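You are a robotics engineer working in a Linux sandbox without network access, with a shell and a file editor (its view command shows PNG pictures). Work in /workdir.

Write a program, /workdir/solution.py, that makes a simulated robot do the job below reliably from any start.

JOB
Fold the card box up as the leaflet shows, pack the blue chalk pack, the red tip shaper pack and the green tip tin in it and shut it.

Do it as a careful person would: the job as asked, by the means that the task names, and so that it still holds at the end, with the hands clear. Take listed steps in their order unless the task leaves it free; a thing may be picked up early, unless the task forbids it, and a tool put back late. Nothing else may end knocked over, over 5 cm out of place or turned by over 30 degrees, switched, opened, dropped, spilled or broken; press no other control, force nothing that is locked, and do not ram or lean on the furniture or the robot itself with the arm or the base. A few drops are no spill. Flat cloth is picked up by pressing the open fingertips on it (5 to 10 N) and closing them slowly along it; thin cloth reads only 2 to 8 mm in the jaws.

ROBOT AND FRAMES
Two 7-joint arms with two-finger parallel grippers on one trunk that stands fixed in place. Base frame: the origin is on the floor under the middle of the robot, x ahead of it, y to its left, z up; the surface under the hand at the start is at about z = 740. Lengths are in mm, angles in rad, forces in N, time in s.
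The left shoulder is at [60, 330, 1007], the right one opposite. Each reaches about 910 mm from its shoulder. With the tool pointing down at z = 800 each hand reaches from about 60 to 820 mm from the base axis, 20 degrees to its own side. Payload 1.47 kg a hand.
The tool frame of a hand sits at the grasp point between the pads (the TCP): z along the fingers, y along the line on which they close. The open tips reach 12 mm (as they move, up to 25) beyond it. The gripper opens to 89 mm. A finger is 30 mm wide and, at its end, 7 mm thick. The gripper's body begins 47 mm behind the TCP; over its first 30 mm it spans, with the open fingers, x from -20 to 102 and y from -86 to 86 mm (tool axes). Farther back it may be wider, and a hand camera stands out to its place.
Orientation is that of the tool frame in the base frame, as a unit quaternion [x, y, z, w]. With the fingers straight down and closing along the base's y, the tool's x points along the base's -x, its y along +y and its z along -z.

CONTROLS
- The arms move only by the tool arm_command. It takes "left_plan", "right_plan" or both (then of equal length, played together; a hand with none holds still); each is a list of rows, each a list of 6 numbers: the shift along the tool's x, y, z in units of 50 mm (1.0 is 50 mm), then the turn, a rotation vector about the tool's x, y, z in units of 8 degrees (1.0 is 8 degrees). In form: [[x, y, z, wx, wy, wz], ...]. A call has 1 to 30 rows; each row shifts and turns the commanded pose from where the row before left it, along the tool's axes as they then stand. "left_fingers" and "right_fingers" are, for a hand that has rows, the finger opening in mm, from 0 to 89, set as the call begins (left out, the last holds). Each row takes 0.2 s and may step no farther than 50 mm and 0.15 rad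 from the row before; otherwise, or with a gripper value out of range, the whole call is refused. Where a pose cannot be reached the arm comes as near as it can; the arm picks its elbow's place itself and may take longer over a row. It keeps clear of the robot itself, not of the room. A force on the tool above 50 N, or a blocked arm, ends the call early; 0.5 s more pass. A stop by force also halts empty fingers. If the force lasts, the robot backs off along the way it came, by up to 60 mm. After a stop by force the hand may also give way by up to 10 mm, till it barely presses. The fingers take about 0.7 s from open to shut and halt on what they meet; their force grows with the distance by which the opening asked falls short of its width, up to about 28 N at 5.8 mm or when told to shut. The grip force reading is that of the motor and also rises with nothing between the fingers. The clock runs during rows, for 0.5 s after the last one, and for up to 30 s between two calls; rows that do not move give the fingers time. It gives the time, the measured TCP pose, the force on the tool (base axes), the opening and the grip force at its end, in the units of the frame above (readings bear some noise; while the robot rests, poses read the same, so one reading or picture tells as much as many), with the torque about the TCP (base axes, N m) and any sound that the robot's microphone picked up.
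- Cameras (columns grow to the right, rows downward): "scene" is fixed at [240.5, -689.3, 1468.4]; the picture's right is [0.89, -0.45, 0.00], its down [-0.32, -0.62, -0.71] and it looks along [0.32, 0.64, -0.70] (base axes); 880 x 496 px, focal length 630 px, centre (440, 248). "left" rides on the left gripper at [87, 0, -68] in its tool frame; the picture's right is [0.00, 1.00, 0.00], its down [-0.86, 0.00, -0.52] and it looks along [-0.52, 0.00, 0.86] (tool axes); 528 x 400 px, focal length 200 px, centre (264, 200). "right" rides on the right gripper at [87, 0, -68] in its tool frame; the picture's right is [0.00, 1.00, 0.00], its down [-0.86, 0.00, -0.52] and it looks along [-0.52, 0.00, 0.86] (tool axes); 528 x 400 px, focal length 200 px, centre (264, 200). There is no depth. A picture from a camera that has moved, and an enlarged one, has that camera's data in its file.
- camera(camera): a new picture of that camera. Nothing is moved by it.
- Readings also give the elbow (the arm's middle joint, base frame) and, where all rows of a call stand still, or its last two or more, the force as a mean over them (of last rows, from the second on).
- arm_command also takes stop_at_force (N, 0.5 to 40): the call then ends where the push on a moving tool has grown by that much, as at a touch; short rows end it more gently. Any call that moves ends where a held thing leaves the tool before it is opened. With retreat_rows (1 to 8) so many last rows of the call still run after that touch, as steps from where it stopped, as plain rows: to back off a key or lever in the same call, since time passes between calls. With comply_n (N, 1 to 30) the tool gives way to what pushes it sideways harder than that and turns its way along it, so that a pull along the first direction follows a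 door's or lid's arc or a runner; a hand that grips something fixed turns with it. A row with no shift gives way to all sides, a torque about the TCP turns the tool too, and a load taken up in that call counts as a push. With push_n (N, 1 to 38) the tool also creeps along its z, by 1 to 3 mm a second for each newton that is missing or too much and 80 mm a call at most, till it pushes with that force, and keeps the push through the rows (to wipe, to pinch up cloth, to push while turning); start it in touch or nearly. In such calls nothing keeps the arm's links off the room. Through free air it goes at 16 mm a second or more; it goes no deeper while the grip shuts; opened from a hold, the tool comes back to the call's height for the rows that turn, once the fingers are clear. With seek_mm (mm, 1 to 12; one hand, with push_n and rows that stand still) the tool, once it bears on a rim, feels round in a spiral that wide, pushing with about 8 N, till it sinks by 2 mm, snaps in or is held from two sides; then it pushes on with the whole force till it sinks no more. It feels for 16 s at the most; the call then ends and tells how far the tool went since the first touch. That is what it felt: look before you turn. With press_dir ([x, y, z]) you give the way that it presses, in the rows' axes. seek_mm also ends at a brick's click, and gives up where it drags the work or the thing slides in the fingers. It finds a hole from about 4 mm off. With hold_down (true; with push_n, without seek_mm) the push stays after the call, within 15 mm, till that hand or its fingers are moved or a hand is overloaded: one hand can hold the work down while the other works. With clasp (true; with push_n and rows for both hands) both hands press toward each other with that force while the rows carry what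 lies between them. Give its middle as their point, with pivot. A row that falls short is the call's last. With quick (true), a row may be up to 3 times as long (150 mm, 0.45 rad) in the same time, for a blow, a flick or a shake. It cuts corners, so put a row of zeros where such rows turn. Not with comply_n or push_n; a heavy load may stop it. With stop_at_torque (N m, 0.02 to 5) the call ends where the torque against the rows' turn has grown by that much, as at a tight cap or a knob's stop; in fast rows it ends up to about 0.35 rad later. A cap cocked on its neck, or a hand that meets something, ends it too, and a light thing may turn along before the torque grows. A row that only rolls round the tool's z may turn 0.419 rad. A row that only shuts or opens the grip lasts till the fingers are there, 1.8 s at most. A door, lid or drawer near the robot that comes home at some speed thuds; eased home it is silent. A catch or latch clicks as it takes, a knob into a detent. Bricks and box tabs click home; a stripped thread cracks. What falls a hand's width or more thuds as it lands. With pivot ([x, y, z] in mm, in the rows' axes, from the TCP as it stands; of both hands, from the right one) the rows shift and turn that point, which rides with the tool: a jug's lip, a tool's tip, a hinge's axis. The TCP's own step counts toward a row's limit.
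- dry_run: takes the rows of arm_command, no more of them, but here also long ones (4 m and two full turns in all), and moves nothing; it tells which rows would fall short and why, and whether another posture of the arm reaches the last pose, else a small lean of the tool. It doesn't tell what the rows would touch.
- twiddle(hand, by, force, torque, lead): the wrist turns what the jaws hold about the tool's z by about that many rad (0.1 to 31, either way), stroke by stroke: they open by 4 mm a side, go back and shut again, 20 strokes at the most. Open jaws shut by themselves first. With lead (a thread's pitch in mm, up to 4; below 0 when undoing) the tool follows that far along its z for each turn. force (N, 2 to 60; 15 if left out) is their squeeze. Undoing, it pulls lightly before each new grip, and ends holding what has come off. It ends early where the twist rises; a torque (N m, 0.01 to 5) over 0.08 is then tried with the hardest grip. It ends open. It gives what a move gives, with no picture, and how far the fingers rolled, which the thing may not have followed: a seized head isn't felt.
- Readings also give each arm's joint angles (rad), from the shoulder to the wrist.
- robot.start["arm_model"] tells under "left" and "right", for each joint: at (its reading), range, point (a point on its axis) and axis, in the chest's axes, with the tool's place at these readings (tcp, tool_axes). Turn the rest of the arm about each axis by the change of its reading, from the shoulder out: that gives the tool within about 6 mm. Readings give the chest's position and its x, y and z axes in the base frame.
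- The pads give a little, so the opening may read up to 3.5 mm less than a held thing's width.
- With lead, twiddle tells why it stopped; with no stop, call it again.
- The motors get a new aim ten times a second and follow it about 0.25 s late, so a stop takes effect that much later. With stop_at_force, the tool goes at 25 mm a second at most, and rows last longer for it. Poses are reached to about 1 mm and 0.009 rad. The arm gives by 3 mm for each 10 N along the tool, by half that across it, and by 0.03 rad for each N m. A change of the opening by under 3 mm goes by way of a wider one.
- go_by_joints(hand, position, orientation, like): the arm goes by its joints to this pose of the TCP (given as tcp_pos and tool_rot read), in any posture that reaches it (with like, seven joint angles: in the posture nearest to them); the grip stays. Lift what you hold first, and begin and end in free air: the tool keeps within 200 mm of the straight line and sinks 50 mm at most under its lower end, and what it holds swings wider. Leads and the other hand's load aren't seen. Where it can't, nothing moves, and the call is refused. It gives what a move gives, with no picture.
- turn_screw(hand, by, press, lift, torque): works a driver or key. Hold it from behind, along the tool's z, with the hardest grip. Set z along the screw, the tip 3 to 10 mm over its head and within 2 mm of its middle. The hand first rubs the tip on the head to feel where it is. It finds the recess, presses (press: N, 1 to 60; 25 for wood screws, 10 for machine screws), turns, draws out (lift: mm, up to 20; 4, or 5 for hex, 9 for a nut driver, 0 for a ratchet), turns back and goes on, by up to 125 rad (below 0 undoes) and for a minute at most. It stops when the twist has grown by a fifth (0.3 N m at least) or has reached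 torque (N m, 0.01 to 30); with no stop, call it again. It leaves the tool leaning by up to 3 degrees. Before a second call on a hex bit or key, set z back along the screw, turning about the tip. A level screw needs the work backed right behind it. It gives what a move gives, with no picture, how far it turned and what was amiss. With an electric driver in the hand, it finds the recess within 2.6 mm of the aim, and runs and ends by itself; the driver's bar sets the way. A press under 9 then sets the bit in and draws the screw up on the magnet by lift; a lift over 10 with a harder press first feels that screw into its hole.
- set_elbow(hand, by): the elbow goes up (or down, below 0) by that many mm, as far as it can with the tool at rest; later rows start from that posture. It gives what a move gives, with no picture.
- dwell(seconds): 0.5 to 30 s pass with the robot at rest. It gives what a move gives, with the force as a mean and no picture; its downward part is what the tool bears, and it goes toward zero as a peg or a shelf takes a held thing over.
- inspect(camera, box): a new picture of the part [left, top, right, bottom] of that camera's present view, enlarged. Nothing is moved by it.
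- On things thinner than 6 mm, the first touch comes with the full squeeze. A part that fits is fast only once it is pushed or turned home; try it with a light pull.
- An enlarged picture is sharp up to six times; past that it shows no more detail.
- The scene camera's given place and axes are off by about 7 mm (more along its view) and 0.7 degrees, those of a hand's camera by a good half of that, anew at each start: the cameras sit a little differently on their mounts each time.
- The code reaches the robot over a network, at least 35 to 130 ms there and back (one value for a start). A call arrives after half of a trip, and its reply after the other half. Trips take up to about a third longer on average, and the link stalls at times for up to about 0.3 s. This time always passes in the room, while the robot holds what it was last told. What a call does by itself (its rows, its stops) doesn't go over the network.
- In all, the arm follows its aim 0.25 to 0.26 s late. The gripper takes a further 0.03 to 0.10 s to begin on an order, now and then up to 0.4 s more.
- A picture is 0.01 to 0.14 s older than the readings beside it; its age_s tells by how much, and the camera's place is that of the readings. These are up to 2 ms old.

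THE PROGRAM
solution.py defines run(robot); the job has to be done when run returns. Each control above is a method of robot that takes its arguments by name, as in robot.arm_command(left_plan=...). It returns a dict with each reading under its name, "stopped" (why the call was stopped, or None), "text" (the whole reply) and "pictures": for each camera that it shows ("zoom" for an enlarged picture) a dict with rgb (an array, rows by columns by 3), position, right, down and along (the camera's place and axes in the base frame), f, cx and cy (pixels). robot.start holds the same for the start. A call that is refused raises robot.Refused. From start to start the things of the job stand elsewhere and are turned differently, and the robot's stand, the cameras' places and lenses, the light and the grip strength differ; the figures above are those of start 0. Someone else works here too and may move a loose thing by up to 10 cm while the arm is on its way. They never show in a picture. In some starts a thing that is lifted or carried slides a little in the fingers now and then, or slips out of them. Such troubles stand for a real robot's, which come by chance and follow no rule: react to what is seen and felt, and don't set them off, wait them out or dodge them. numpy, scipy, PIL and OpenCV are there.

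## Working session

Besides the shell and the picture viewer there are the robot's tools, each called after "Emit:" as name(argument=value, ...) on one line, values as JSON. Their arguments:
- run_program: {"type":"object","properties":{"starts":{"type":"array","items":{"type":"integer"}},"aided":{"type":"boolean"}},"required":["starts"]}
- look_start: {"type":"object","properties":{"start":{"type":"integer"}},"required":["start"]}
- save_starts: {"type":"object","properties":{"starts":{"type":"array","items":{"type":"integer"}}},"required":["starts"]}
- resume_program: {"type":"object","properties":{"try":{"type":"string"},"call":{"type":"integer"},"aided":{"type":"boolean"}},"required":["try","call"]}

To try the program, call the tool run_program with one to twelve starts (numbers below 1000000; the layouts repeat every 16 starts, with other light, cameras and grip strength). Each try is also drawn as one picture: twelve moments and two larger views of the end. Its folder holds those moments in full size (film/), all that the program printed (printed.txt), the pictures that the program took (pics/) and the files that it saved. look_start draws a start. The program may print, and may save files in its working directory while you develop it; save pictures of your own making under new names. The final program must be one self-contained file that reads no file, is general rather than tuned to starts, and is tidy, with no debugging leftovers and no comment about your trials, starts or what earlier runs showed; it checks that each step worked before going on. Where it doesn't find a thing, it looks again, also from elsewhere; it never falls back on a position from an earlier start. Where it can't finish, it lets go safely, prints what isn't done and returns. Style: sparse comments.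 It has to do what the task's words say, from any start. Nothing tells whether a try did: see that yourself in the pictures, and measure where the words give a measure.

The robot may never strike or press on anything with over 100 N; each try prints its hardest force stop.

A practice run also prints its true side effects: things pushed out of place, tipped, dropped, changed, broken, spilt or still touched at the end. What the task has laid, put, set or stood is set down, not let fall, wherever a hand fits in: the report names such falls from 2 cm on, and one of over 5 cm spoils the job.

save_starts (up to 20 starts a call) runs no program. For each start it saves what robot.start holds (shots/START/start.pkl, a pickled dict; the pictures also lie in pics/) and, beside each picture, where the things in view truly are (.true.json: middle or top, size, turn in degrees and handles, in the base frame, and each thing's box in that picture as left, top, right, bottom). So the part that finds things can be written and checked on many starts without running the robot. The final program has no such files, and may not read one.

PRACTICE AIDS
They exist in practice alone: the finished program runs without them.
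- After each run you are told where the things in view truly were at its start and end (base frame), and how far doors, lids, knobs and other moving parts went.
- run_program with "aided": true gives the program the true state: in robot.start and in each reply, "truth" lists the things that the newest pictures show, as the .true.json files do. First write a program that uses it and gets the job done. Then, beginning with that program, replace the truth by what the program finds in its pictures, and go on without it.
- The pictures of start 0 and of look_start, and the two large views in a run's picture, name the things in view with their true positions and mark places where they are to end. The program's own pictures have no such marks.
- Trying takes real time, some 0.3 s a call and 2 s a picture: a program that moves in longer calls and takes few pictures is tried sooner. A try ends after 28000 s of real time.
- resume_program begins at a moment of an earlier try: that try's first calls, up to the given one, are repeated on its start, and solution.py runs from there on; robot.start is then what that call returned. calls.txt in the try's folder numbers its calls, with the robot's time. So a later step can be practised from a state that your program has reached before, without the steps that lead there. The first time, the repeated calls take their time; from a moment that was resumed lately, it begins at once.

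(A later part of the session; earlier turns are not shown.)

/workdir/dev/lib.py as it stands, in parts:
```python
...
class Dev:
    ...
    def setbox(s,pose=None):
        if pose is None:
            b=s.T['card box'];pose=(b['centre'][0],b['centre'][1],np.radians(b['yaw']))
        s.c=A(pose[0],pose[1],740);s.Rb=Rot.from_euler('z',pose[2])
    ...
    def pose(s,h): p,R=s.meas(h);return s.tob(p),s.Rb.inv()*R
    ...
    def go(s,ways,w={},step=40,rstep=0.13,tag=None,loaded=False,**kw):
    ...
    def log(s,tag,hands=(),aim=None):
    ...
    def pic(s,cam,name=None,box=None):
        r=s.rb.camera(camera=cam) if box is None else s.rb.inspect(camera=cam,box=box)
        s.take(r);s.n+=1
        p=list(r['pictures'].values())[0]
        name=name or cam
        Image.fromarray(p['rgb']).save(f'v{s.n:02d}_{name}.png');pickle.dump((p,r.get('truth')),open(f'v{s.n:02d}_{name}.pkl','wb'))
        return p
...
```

```bash
cd /workdir; cat dev/lib.py; cat dev/ops.py; cat dev/e6.py; cat dev/mk.sh; ls runs
```

```text
import numpy as np, pickle, cv2
from PIL import Image
from scipy.spatial.transform import Rotation as Rot
np.set_printoptions(precision=1,suppress=True,linewidth=200)
A=lambda *x:np.array(x,float)
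SHORT={'left side':'LS','right side':'RS','left front ear':'LFE','right front ear':'RFE','left back ear':'LBE','right back ear':'RBE','front wall':'FW','wall top':'WT','inner wall':'IW','back wall':'BW','lid':'LID','left lid wing':'LW','right lid wing':'RW','lid flap':'FL'}
HAND={1:'right',-1:'left'}
U,V,Z=np.eye(3)
sin=lambda a:np.sin(np.radians(a))
cos=lambda a:np.cos(np.radians(a))
def turn(axis,deg): return Rot.from_rotvec(np.radians(deg)*np.array(axis,float))
def ori(cam,lean=None,deg=0):
    x=np.array(cam,float);R=Rot.from_matrix(np.stack([x,np.cross(-Z,x),-Z],1))
    if lean is None: return R
    ax=np.cross(Z,lean);return turn(ax/np.linalg.norm(ax),deg)*R
def tipz(w): return 12+np.sqrt(55**2-(w/2-9)**2)-42.04
def at(P,R,loc): return (np.array(P,float)-R.apply(loc),R)
def padpt(R,side,w): return A(0,np.sign(R.apply(V)@side)*w/2,tipz(w))
class Dev:
    def __init__(s,robot):
        s.rb=robot;s.r=robot.start;s.n=0
        s.T={};s.take(robot.start)
        if 'left_tcp_pos' not in s.r: s.r=robot.dwell(seconds=0.5)
        s.cmd={h:s.meas(h) for h in HAND}
        s.take(s.r);s.V=1
    def take(s,r):
        for t in r.get('truth') or []: s.T[t['name']]=t
        s.fresh={t['name'] for t in r.get('truth') or []}
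    def setbox(s,pose=None):
        if pose is None:
            b=s.T['card box'];pose=(b['centre'][0],b['centre'][1],np.radians(b['yaw']))
        s.c=A(pose[0],pose[1],740);s.Rb=Rot.from_euler('z',pose[2])
    def meas(s,h): return np.array(s.r[HAND[h]+'_tcp_pos']),Rot.from_quat(s.r[HAND[h]+'_tool_rot'])
    def pose(s,h): p,R=s.meas(h);return s.tob(p),s.Rb.inv()*R
    def pt(s,h,loc): p,R=s.pose(h);return p+R.apply(loc)
    def force(s,h): return s.Rb.inv().apply(s.r[HAND[h]+'_ft_force'])
    def tob(s,p): return s.Rb.inv().apply(np.array(p)-s.c)
    def go(s,ways,w={},step=40,rstep=0.13,tag=None,loaded=False,**kw):
        W={}
        for h,way in ways.items():
            if isinstance(way,tuple): way=[way]
            W[h]=[(s.c+s.Rb.apply(np.array(p,float)),s.Rb*R) for p,R in way]
            if not loaded: s.cmd[h]=s.meas(h)
        m=max(len(x) for x in W.values());n=[1]*m
        for h,way in W.items():
            way+=[way[-1]]*(m-len(way))
            p0,R0=s.cmd[h]
            for i,(p,R) in enumerate(way):
                n[i]=max(n[i],int(np.ceil(max(np.linalg.norm(p-p0)/step,(R0.inv()*R).magnitude()/rstep))));p0,R0=p,R
        P={}
        for h,way in W.items():
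            p0,R0=s.cmd[h];P[h]=[]
            for (p,R),k in zip(way,n):
                rv=(R0.inv()*R).as_rotvec()
                P[h]+=[(p0+(p-p0)*i/k,R0*Rot.from_rotvec(rv*i/k)) for i in range(1,k+1)];p0,R0=p,R
        for i in range(0,sum(n),30):
            a={}
            for h in P:
                p0,R0=s.cmd[h];rows=[]
                for p,R in P[h][i:i+30]:
                    rows.append([float(x) for x in list(R0.inv().apply(p-p0)/50)+list((R0.inv()*R).as_rotvec()/np.radians(8))]);p0,R0=p,R
                a[HAND[h]+'_plan']=rows;s.cmd[h]=(p0,R0)
                if h in w:a[HAND[h]+'_fingers']=float(w[h])
            s.r=s.rb.arm_command(**a,**kw);s.take(s.r)
            if s.r['stopped']:break
        for h in P:
            if s.r['stopped'] or 'push_n' in kw or 'comply_n' in kw: s.cmd[h]=s.meas(h)
        err=max(np.linalg.norm(s.meas(h)[0]-W[h][-1][0]) for h in W)
        odd=(s.r['stopped'] and 'stop_at_force' not in kw and s.V) or (err>6 and not loaded and not s.r['stopped'] and 'push_n' not in kw) or any(k in s.r['text'] for k in('click','thud','crack','short'))
        if (tag and s.V) or odd: s.log(tag,list(W),{h:x[-1] for h,x in W.items()})
        return s.r
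    def settle(s,ways,**kw):
        s.go(ways,**kw)
        for k in range(2):
            last={h:(x if isinstance(x,tuple) else x[-1]) for h,x in ways.items()}
            if max(np.linalg.norm(s.pose(h)[0]-x[0]) for h,x in last.items())<1.3:break
            s.go(last)
    def swing(s,h,p,R,w=None):
        """Go to a pose, rolling the wrist the way that stays within its range."""
        p0,R0=s.pose(h)
        def head(Q):
            x=(s.Rb*Q).apply(U);a=np.degrees(np.arctan2(x[1],x[0]))*h
            return ((a+140)%360-140)*h
        a0,a1=head(R0),head(R);n=int(abs(a1-a0)/30)+1
        rest=((turn(Z,a1-a0)*R0).inv()*R).as_rotvec()
        way=[(p0+(np.array(p)-p0)*i/n,turn(Z,(a1-a0)*i/n)*R0*Rot.from_rotvec(rest*i/n)) for i in range(1,n+1)]
        return way
    def ang(s):
        o=' '.join(f"{v}={s.T['card box '+k]['now']:.0f}" for k,v in SHORT.items() if 'card box '+k in s.fresh and abs(s.T['card box '+k]['now'])>1.5 and (s.show is None or v in s.show))
        if 'card box' in s.fresh:
            b=s.T['card box'];c=s.tob(b['centre']);o+=f" b({c[0]:.0f},{c[1]:.0f},{c[2]:.0f},{b['yaw']:.0f},t{b['tilt']})"
        return o
    show=None
    def log(s,tag,hands=(),aim=None):
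        o=f"{s.r['time_s']:.0f}s {tag}:"
        f=lambda x:','.join(f'{a:.0f}' for a in x)
        for h in hands:
            p,R=s.meas(h)
            o+=f" {HAND[h][0].upper()}({f(s.tob(p))}) F({f(s.force(h))}) w{s.r[HAND[h]+'_grip_width']:.0f}"
            if aim:
                e=np.linalg.norm(p-aim[h][0]);ea=np.degrees((R.inv()*aim[h][1]).magnitude())
                if e>3 or ea>1.5:o+=f' E{e:.0f}/{ea:.0f}'
        if s.r['stopped']:o+=' STOP '+str(s.r['stopped'])[11:70]
        for l in s.r['text'].split('\n'):
            if any(k in l for k in('sound','click','thud','crack','short')): o+=' ['+l[:150]+']'
        print(o,'|',s.ang())
    def pic(s,cam,name=None,box=None):
        r=s.rb.camera(camera=cam) if box is None else s.rb.inspect(camera=cam,box=box)
        s.take(r);s.n+=1
        p=list(r['pictures'].values())[0]
        name=name or cam
        Image.fromarray(p['rgb']).save(f'v{s.n:02d}_{name}.png');pickle.dump((p,r.get('truth')),open(f'v{s.n:02d}_{name}.pkl','wb'))
        return p
    def wait(s,t): s.r=s.rb.dwell(seconds=t);s.take(s.r)
def hold(d,h,P,R,force=22):
    tip=A(0,0,tipz(0))
    low=abs(R.apply(U)[2])*13+abs(R.apply(V)[2])*6.5
    P=A(P[0],P[1],3+low)
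    d.go({h:d.swing(h,*at(P+Z*70,R,tip))},w={h:0})
    d.go({h:at(P+Z*6,R,tip)})
    d.go({h:at(P-Z*6,R,tip)},stop_at_force=3,step=3)
    d.go({h:[d.pose(h)]*8},push_n=force,hold_down=True,press_dir=[float(x) for x in R.inv().apply(-Z)])
    d.setbox()
def unhold(d,h,z=100):
    p,R=d.pose(h);d.go({h:(p+Z*30,R)},loaded=True,step=8);rise(d,h,z)
def rise(d,h,z=130,w=None):
    p,R=d.pose(h);d.go({h:(A(p[0],p[1],max(z,p[2])),R)},w={} if w is None else {h:w})
def home(d,hs=(1,-1)):
    d.go({h:d.swing(h,A(h*190,0,170),ori(V)) for h in hs})
TIP=A(0,0,tipz(0))
def scoop(d,h,hinge,out,length,cam,top,tilt=30,w=80):
    """Get the pad under a panel that overhangs the table and fold it up."""
    H=A(hinge[0],hinge[1],1.5);R=ori(cam,out,tilt);pad=padpt(R,out,w)
    e=lambda a:out*cos(a)+Z*sin(a);up=90-tilt
    d.go({h:d.swing(h,*at(H+out*(length+10)+Z*65,R,pad))},w={h:w})
    d.go({h:[at(H+out*(length+10)-Z*2,R,pad),at(H+out*(length+1)-Z*16,R,pad)]},step=15,tag='under')
    way=[at(H+(length-4)*e(a)+1.5*e(a-90)-14*e(up),R,pad) for a in np.arange(-3,up+1,6)]
    way+=[at(H+(length-14)*e(a)+1.5*e(a-90),R,pad) for a in np.linspace(up+8,top,5)]
    d.go({h:way},step=8,tag='scoop')
    return lambda:d.go({h:[at(H+r*e(a),R,pad) for a,r in((top*0.75,length-8),(top/2,length-3),(top/2-10,length+8),(top/2,length+40))]},step=12,tag='left')
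def crease(d,h,hinge,out,cam,force=22):
    H=A(hinge[0],hinge[1],1.5);e=lambda a:out*cos(a)+Z*sin(a);R=ori(cam,out,15)
    P=lambda a,r=30:at(H+r*e(a)+7*e(a-90),R,TIP)
    d.go({h:[at(H+out*45+Z*65,R,TIP)]*2},w={h:0})
    d.go({h:[P(40,42),P(65),P(90),P(105),P(120),P(135,28),P(145,27)]},step=8)
    for k in range(2): d.go({h:[d.pose(h)]*30},push_n=force,press_dir=[float(x) for x in R.inv().apply(e(250))],tag='press')
    p,_=d.pose(h);d.go({h:(p+e(60)*22,R)},loaded=True,step=6)
    d.go({h:[P(120),P(105),P(90),P(70),at(H+out*22+Z*65,R,TIP)]},step=8,tag='side')
def fold_side(d,s,edge):
    out=U*s
    scoop(d,s,(s*86.5,d.tob((edge,d.c[1]-s*130,740))[1]-22),out,43.2,V,120)()
    crease(d,s,(s*86.5,-15),out,V)
def fold_ear(d,s,e,top=152):
    """e=-1 front, +1 back."""
    h=s;R=ori(V)
    def P(b,z=9,r=32):
        n=A(s*cos(b),e*sin(b),0);off=1.5+max(15*abs(n[1])+6.5*abs(n[0]),10*abs(n[1])+12.5*abs(n[0]))
        return at(A(s*86.5,e*63.3,z)+r*A(-s*sin(b),e*cos(b),0)+off*n,R,TIP)
    d.go({h:d.swing(h,*P(-55,65))},w={h:0})
    d.go({h:[P(-55)]})
    d.go({h:[P(b) for b in np.linspace(-40,top,14)]},step=8)
    d.wait(6);d.log('ear',[h])
    d.go({h:[P(b) for b in np.linspace(top-15,65,6)]+[P(65,65)]},step=12,tag='back')
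def nudge(d,s):
    R=ori(V);P=lambda u,z:at(A(s*(u+12.5),-15,z),R,TIP)
    d.go({s:[P(108,65),P(108,25)]})
    d.go({s:[P(86,25)]*2},step=8,tag='nudge')
    d.go({s:[P(105,25),P(105,70)]},step=20,tag='nudged')
def drag(d,goal,spots,force=14):
    R=d.Rb.inv()*ori(U)
    P={h:A(*spots[h],3) for h in HAND}
    d.go({h:d.swing(h,*at(P[h]+Z*50,R,TIP)) for h in HAND},w={1:0,-1:0})
    d.go({h:at(P[h]+Z*4,R,TIP) for h in HAND})
    d.go({h:[d.pose(h)]*10 for h in HAND},push_n=force,tag='press')
    t=d.tob((goal[0],goal[1],740));a=(goal[2]-d.Rb.as_euler('xyz',degrees=True)[2]+180)%360-180
    d.go({h:[(t*k+turn(Z,a*k).apply(d.pose(h)[0]),R) for k in np.linspace(0.1,1,10)] for h in HAND},step=15,push_n=force,tag='drag')
    d.go({h:(d.pose(h)[0]+Z*80,R) for h in HAND},tag='up')
def find_edge(d,h,guess):
    R=d.Rb.inv()*ori(U);P=lambda x,z:at(d.tob((x,-h*175,740+z)),R,TIP)
    d.go({h:d.swing(h,*P(guess-40,60))},w={h:0});d.go({h:P(guess-40,-10)})
    d.go({h:P(guess+20,-10)},stop_at_force=3,step=3)
    x=d.meas(h)[0][0]+15
    d.go({h:[P(x-30,-10),P(x-30,70)]});print('edge',x);return x
def fold_front(d,h):
    w=45;O=lambda t:ori(U*h,-V,t)
    back=scoop(d,h,(0,-66.5),-V,89.5,U*h,88)
    d.wait(3);back();print(d.r['right_joint angles'],d.r['right_elbow'])
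    R=O(35);up=padpt(R,V,w);lo=padpt(R,-V,w)
    d.go({h:at(A(0,-150,90),R,up)},w={h:w})
    arc=lambda a,r:A(0,-66.5-r*cos(a),1.5+r*sin(a))
    top=lambda a,r:A(0,-66.5+r*sin(a),44.7+r*cos(a))
    d.go({h:[at(A(0,-148,50),R,up)]+[at(arc(a,r)-V*9,R,up) for a,r in((45,79),(60,79),(75,79),(90,79))]},step=8,tag='90')
    d.go({h:[at(top(a,36)+7*A(0,-cos(a),sin(a)),R,up) for a in(15,30,45)]},step=5,tag='45',loaded=True)
    d.go({h:at(A(0,-68,31),R,lo)},step=5,tag='wall',loaded=True)
    w=36;lo=padpt(R,-V,w)
    for t,z in((33,26),(28,19),(18,14),(8,12)):
        d.go({h:at(A(0,-67.5,z),O(t),lo)},w={h:w},step=4,loaded=True,tag=f'roll{t}')
    d.go({h:[(A(0,-58,12+tipz(w)),O(4)),(A(0,-62,10+tipz(10)),O(0))]},w={h:18},step=4,loaded=True,tag='close')
    d.go({h:[(A(0,-63,10+tipz(10)),O(0))]*5},w={h:0},loaded=True,tag='squeeze')
    d.go({h:[d.pose(h)]*3},w={h:30},loaded=True,tag='open')
    rise(d,h,80);d.log('front')
def shove(d,h,dx):
    p,R=d.pose(h);d.go({h:(p+d.Rb.inv().apply(U*dx),R)},loaded=True,step=12,tag='shove')
def grip(d,h,P=(20,38),lean=(0.5,0.85),deg=24):
    d.setbox();hold(d,h,(h*P[0],P[1]),ori(V,A(h*lean[0],lean[1],0),deg),32)
def swap(d,h):
    home(d,[-h]);unhold(d,h);home(d,[h])
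def run(robot):
    d=Dev(robot);d.setbox()
    home(d)
    edge=find_edge(d,1,350);home(d,[1])
    drag(d,(edge+42,10,-91),{1:(108,88),-1:(-108,88)})
    d.setbox();home(d);d.log('dragged');d.pic('scene')
    grip(d,-1);fold_side(d,1,edge);swap(d,-1)
    grip(d,1);fold_side(d,-1,edge);fold_ear(d,-1,-1);nudge(d,-1);swap(d,1)
    grip(d,-1);fold_ear(d,1,-1);nudge(d,1);d.pic('scene')
    shove(d,-1,70);unhold(d,-1);grip(d,-1)
    d.pic('scene');d.pic('left');d.setbox();d.show=('LS','RS','LFE','RFE','FW','WT','IW')
    fold_front(d,1)
    d.pic('right')
    swap(d,-1);d.log('end')
    d.pic('scene')
#!/bin/bash
cat /workdir/dev/lib.py "$@" > /workdir/solution.py
002_start13
003_start13
004_start13
005_start13
006_start13
007_start13
008_start13
009_start13
010_start13
011_start13
012_start14
013_start11
014_start11
015_start11
016_start11
017_start11
018_start11
019_start11
020_start11
021_start11
```

```bash
cd /workdir; ls runs/021_start11 runs/021_start11/pics | head -60; tail -25 runs/021_start11/printed.txt; ls view | head -50; cat dev/mont.py
```

```text
runs/021_start11:
calls.txt
film
film.png
pics
printed.txt
solution.py
v01_scene.pkl
v01_scene.png
v02_scene.pkl
v02_scene.png
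v03_scene.pkl
v03_scene.png
v04_left.pkl
v04_left.png
v05_right.pkl
v05_right.png
v06_scene.pkl
v06_scene.png

runs/021_start11/pics:
000_left.json
000_left.png
000_right.json
000_right.png
000_scene.json
000_scene.png
017_scene.json
017_scene.png
092_scene.json
092_scene.png
101_scene.json
101_scene.png
102_left.json
102_left.png
123_right.json
123_right.png
128_scene.json
128_scene.png
135s back: L(-64,-93,90) F(0,-0,1) w0 | LS=87 RS=84 LFE=86 LBE=-45 RBE=-45 b(-2,3,1,-89,t0)
138s nudge: L(-102,-16,49) F(-7,0,1) w0 E3/0 | LS=92 RS=84 LFE=86 RFE=-45 LBE=-45 RBE=-45 b(-2,3,1,-89,t0)
140s nudged: L(-115,-14,95) F(1,1,-0) w0 | LS=92 RS=84 LFE=86 RFE=-45 LBE=-45 RBE=-45 b(-2,3,1,-89,t0)
168s ear: R(56,-44,33) F(-1,-0,-0) w0 | LS=92 RS=89 LFE=86 RFE=145 LBE=-45 RBE=-45 b(1,2,1,-89,t0)
171s back: R(66,-93,90) F(-0,-0,0) w0 | LS=92 RS=88 LFE=86 RFE=85 LBE=-45 RBE=-45 b(1,2,1,-89,t0)
174s nudge: R(101,-15,48) F(3,-1,2) w0 | LS=92 RS=92 LFE=86 RFE=85 LBE=-45 RBE=-45 b(1,3,1,-89,t0)
176s nudged: R(114,-15,95) F(-0,-1,-1) w0 E3/0 | LS=92 RS=92 LFE=86 RFE=85 LBE=-45 RBE=-45 b(1,3,1,-89,t0)
178s shove: L(-19,118,30) F(-2,-13,33) w0 E4/1 | LS=92 RS=92 LFE=85 RFE=84 LBE=-45 RBE=-45 b(4,67,1,-92,t0)
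196s under: R(0,-130,19) F(-0,1,0) w80 | LS=92 RS=92 LFE=85 RFE=84 b(1,1,1,-92,t0)
202s scoop: R(-1,-44,111) F(0,-2,-2) w80 | LS=90 RS=89 LFE=89 RFE=89 FW=80 WT=7 IW=6 b(1,2,1,-91,t0)
209s left: R(-0,-132,124) F(0,0,0) w80 | LS=90 RS=89 LFE=86 RFE=86 FW=43 b(1,2,1,-92,t0)
[-0.483, -0.503, 1.531, 2.548, 0.087, 0.379, 2.635] [-37.2, -217.3, 1265.5]
214s 90: R(0,-106,88) F(1,-2,-0) w45 | LS=90 RS=89 LFE=89 RFE=89 FW=84 WT=4 IW=3 b(1,3,1,-92,t0)
216s 45: R(-1,-78,84) F(-1,-3,3) w45 | LS=90 RS=89 LFE=90 RFE=90 FW=91 WT=20 IW=13 b(1,3,1,-92,t0)
218s wall: R(-1,-63,66) F(0,-2,3) w45 E3/1 | LS=90 RS=89 LFE=90 RFE=90 FW=91 WT=54 IW=13 b(1,3,1,-92,t0)
219s roll33: R(-1,-64,61) F(0,0,3) w37 E5/1 STOP row 2 (right hand): the held thing left the tool; the comma | LS=90 RS=89 LFE=90 RFE=89 FW=88 WT=73 IW=9 b(2,3,1,-91,t0)
221s roll28: R(-1,-63,52) F(-0,0,4) w36 | LS=90 RS=90 LFE=90 RFE=90 FW=90 WT=96 IW=8 b(2,3,1,-91,t0)
222s roll18: R(-1,-58,46) F(0,0,6) w36 E3/0 | LS=90 RS=90 LFE=90 RFE=90 FW=90 WT=98 IW=24 b(2,3,1,-91,t0)
223s roll8: R(-1,-52,40) F(-0,1,3) w36 | LS=90 RS=90 LFE=90 RFE=90 FW=91 WT=98 IW=35 b(2,3,1,-91,t0)
225s close: R(-1,-55,40) F(1,9,6) w21 E9/1 | LS=90 RS=90 LFE=90 RFE=90 FW=88 WT=97 IW=60 b(2,3,1,-92,t0)
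227s squeeze: R(-1,-56,40) F(-1,10,4) w21 E9/1 | LS=90 RS=90 LFE=90 RFE=90 FW=88 WT=95 IW=63 b(2,3,1,-92,t0)
228s open: R(-1,-55,41) F(0,3,2) w30 | LS=90 RS=90 LFE=90 RFE=90 FW=88 WT=96 IW=53 b(2,3,1,-92,t0)
229s None: R(-2,-56,61) F(1,2,1) w30 E19/0 [right hand out of reach, approached as far as the arm can: row 1 (row 1: the arm would meet the other arm; short by 18.0 mm and 0.0 rad)] | LS=90 RS=90 LFE=89 RFE=89 FW=82 WT=80 IW=44 b(2,3,1,-92,t0)
229s front: [right hand out of reach, approached as far as the arm can: row 1 (row 1: the arm would meet the other arm; short by 18.0 mm and 0.0 rad)] | LS=90 RS=90 LFE=89 RFE=89 FW=82 WT=80 IW=44 b(2,3,1,-92,t0)
237s end: | LS=90 RS=90 LFE=87 RFE=87 FW=51 WT=55 IW=32 b(1,1,1,-91,t0)
all_left.png
all_right.png
all_scene.png
leaf.png
m.png
import sys
from PIL import Image
out=sys.argv[1]; n=int(sys.argv[2]); W=int(sys.argv[3])
ims=[Image.open(f).convert('RGB') for f in sys.argv[4:]]
ims=[im.resize((W,im.height*W//im.width),Image.LANCZOS) for im in ims]
H=max(im.height for im in ims)
M=Image.new('RGB',(W*n,H*((len(ims)+n-1)//n)))
for i,im in enumerate(ims): M.paste(im,((i%n)*W,(i//n)*H))
M.save(out)
```

```bash
cd /workdir; python3 dev/mont.py view/m.png 2 800 runs/021_start11/v05_right.png runs/021_start11/v04_left.png runs/021_start11/v03_scene.png runs/021_start11/v06_scene.png; sed -n 75,110p runs/021_start11/calls.txt
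```

```text
75 183.3 s arm_command
76 184.8 s arm_command
77 187.1 s arm_command
78 187.2 s camera
79 187.6 s camera
80 193.6 s arm_command
81 195.6 s arm_command
82 201.8 s arm_command
83 205.4 s dwell
84 209.2 s arm_command
85 210.4 s arm_command
86 214.4 s arm_command
87 216.4 s arm_command
88 218.1 s arm_command
89 219.3 s arm_command
90 220.8 s arm_command
91 222.0 s arm_command
92 223.0 s arm_command
93 224.9 s arm_command
94 226.6 s arm_command
95 227.8 s arm_command
96 228.6 s arm_command
97 228.7 s camera
98 232.8 s arm_command
99 234.2 s arm_command
100 235.3 s arm_command
101 236.9 s arm_command
102 237.2 s camera
```

View /workdir/view/m.png

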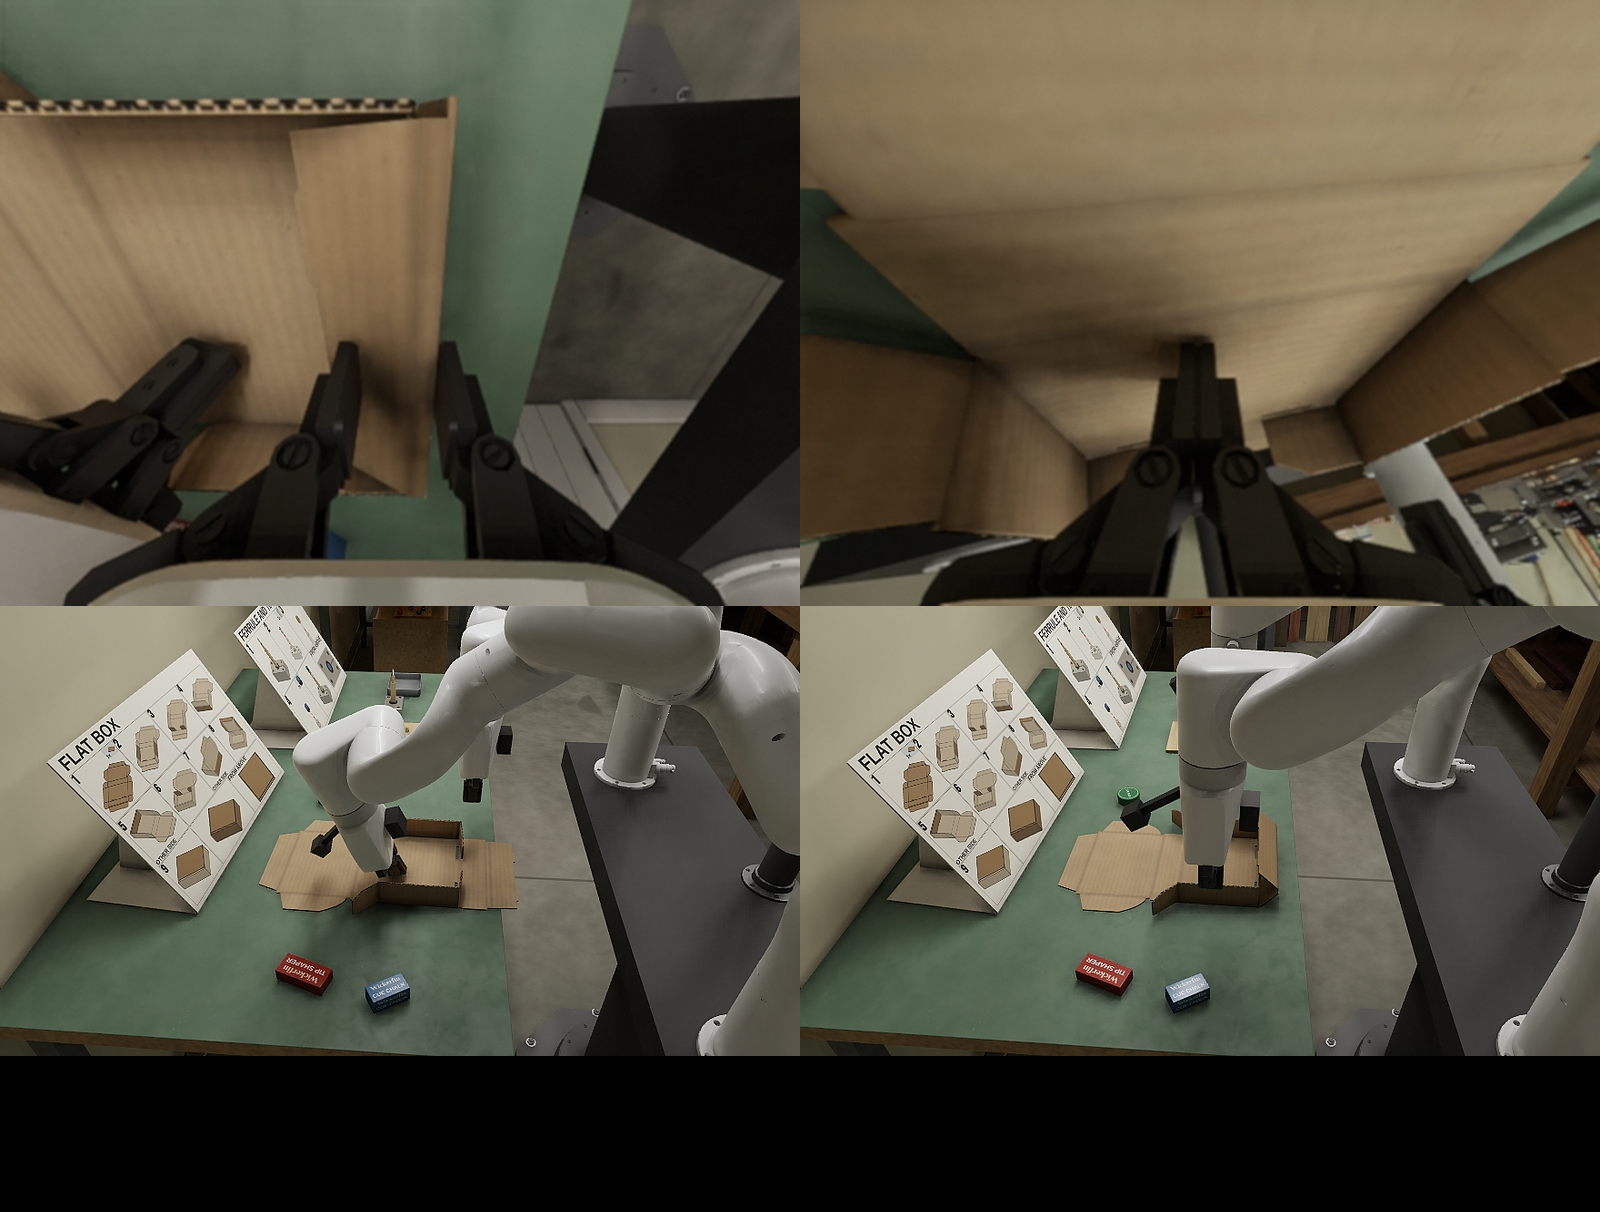

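View /workdir/view/leaf.png

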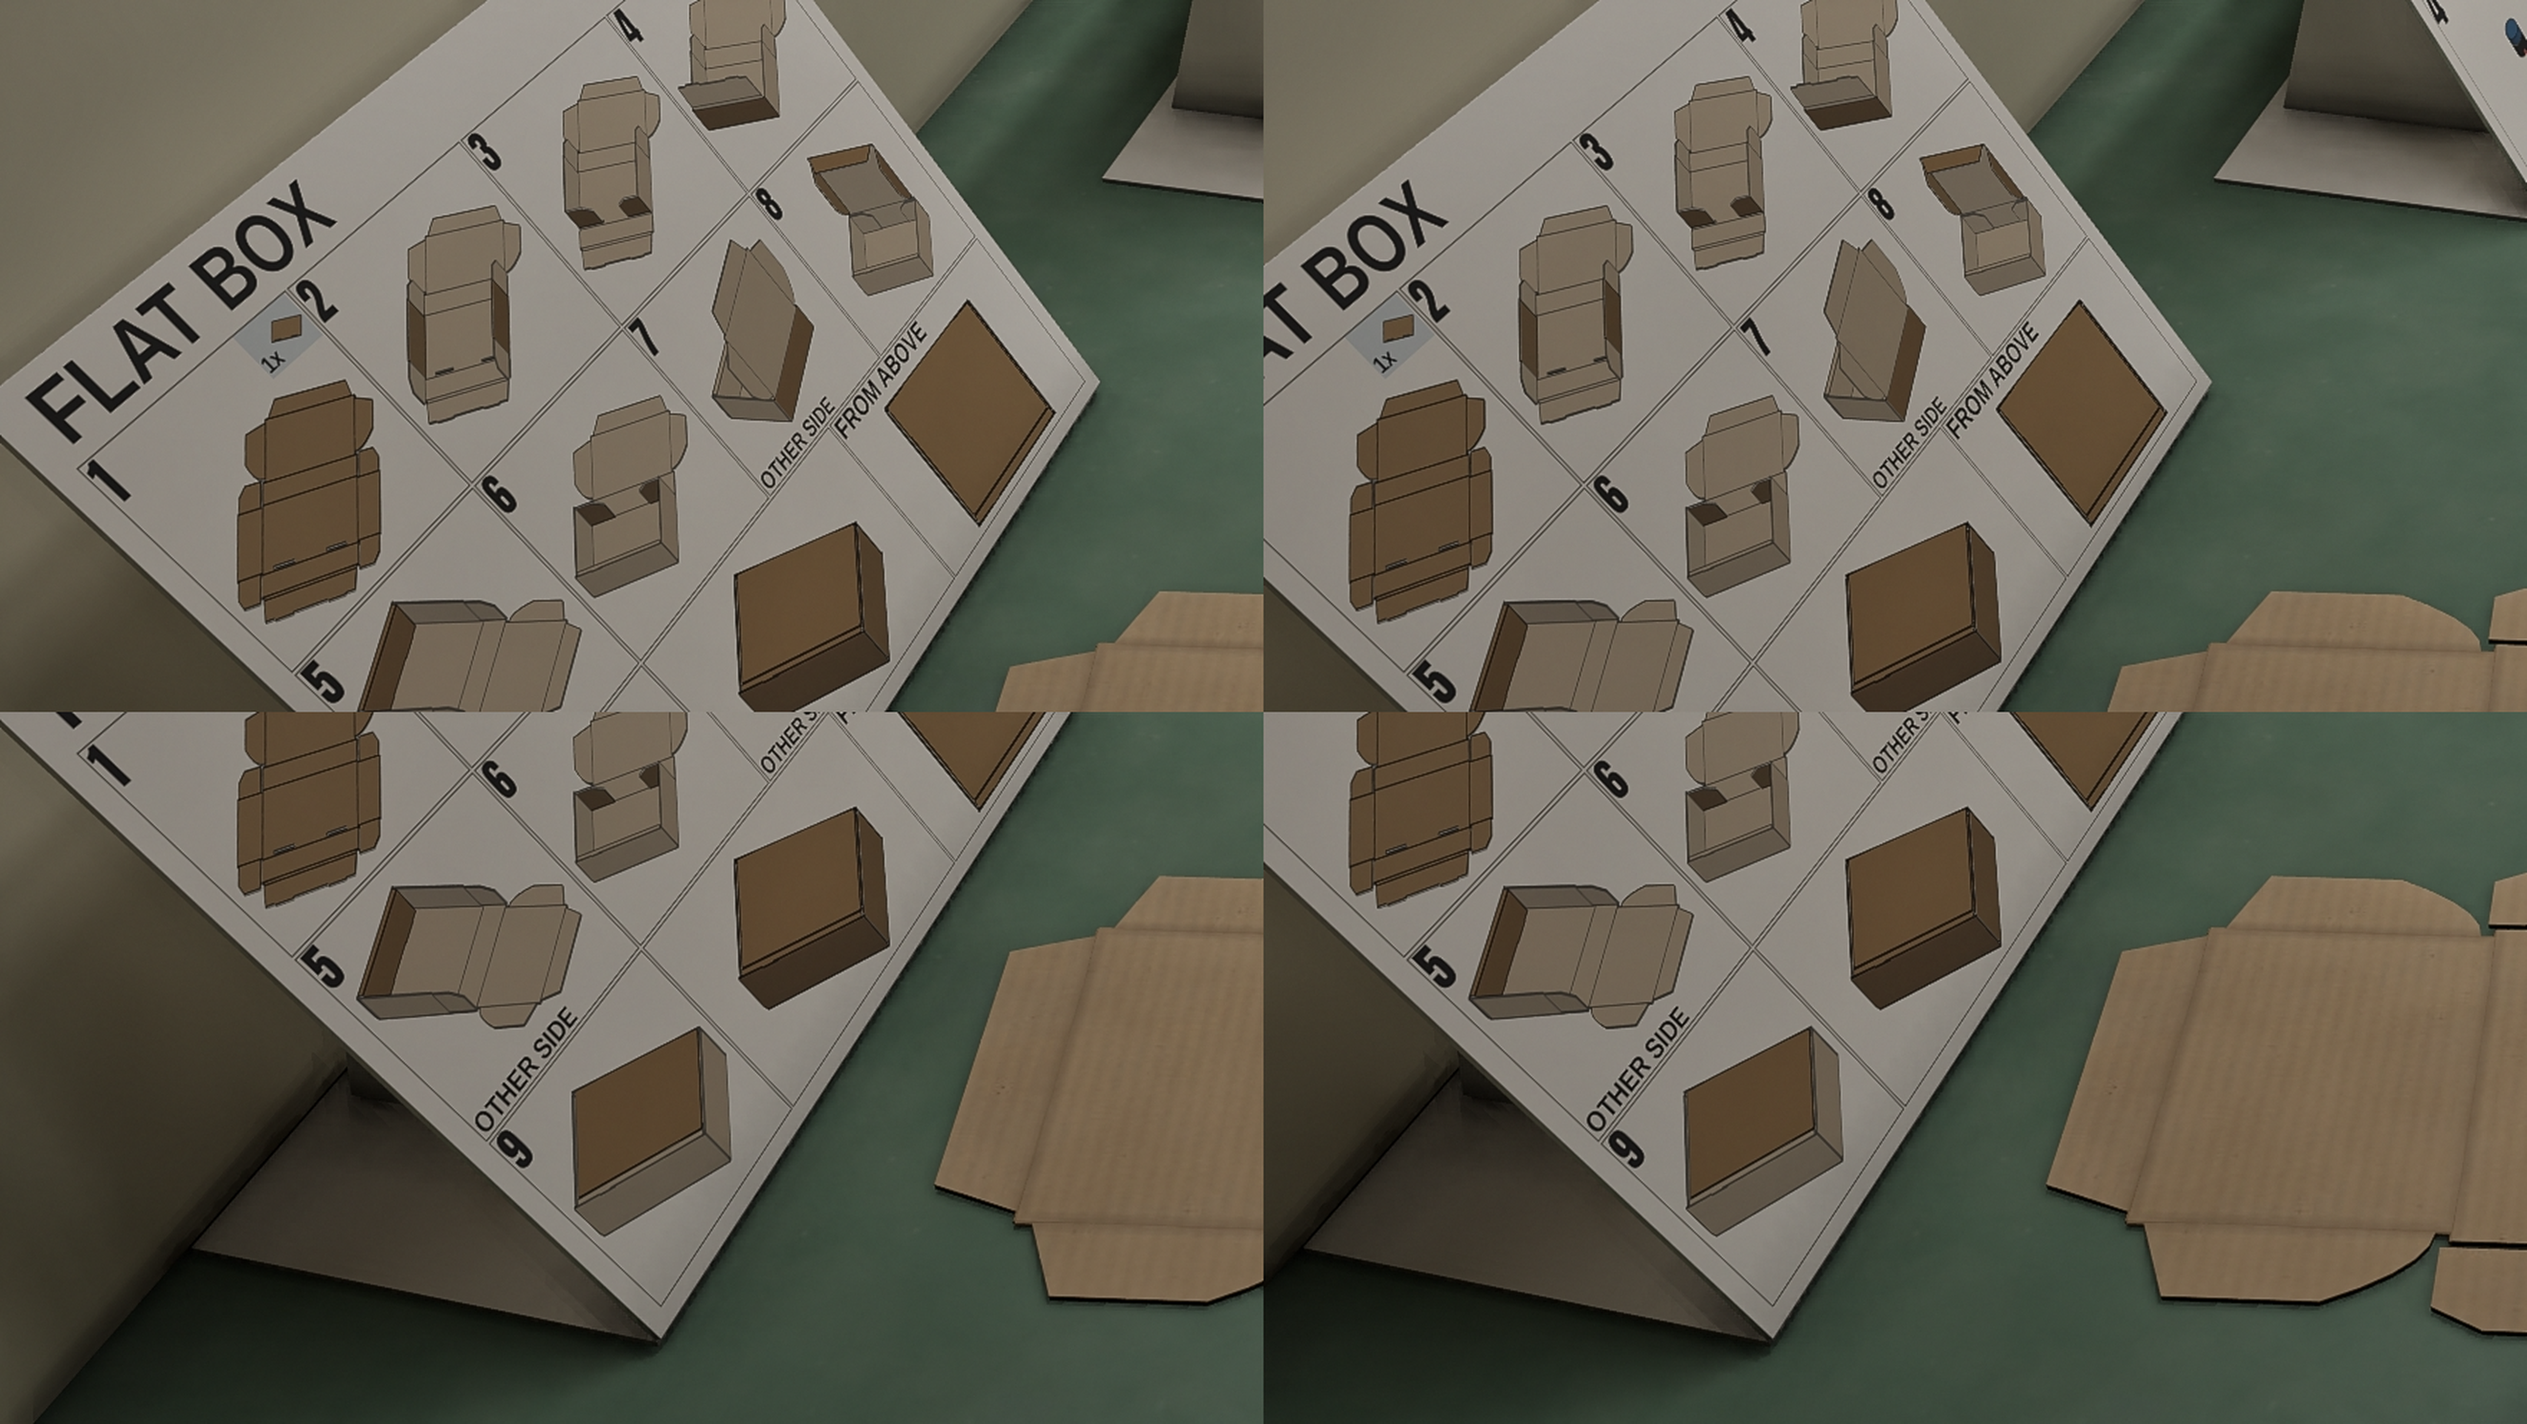

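```bash
cd /workdir; cat > dev/e7.py <<'E'
def run(robot):
    d=Dev(robot);d.pic('right','a');d.setbox();d.show=('LS','RS','LFE','RFE','FW','WT','IW')
    d.log('start',[1,-1]);print(d.r['right_grasp_force'])
    d.pic('right','z',[200,100,380,320])
    h=1
    p,R=d.pose(h)
    for k in range(1,7):
        d.go({h:(p+Z*2*k,R)},loaded=True,tag=f'up{k}')
    print(d.r['right_grasp_force'])
    d.pic('right','b')
E
dev/mk.sh dev/ops.py dev/e7.py
```

```text
(no output)
```

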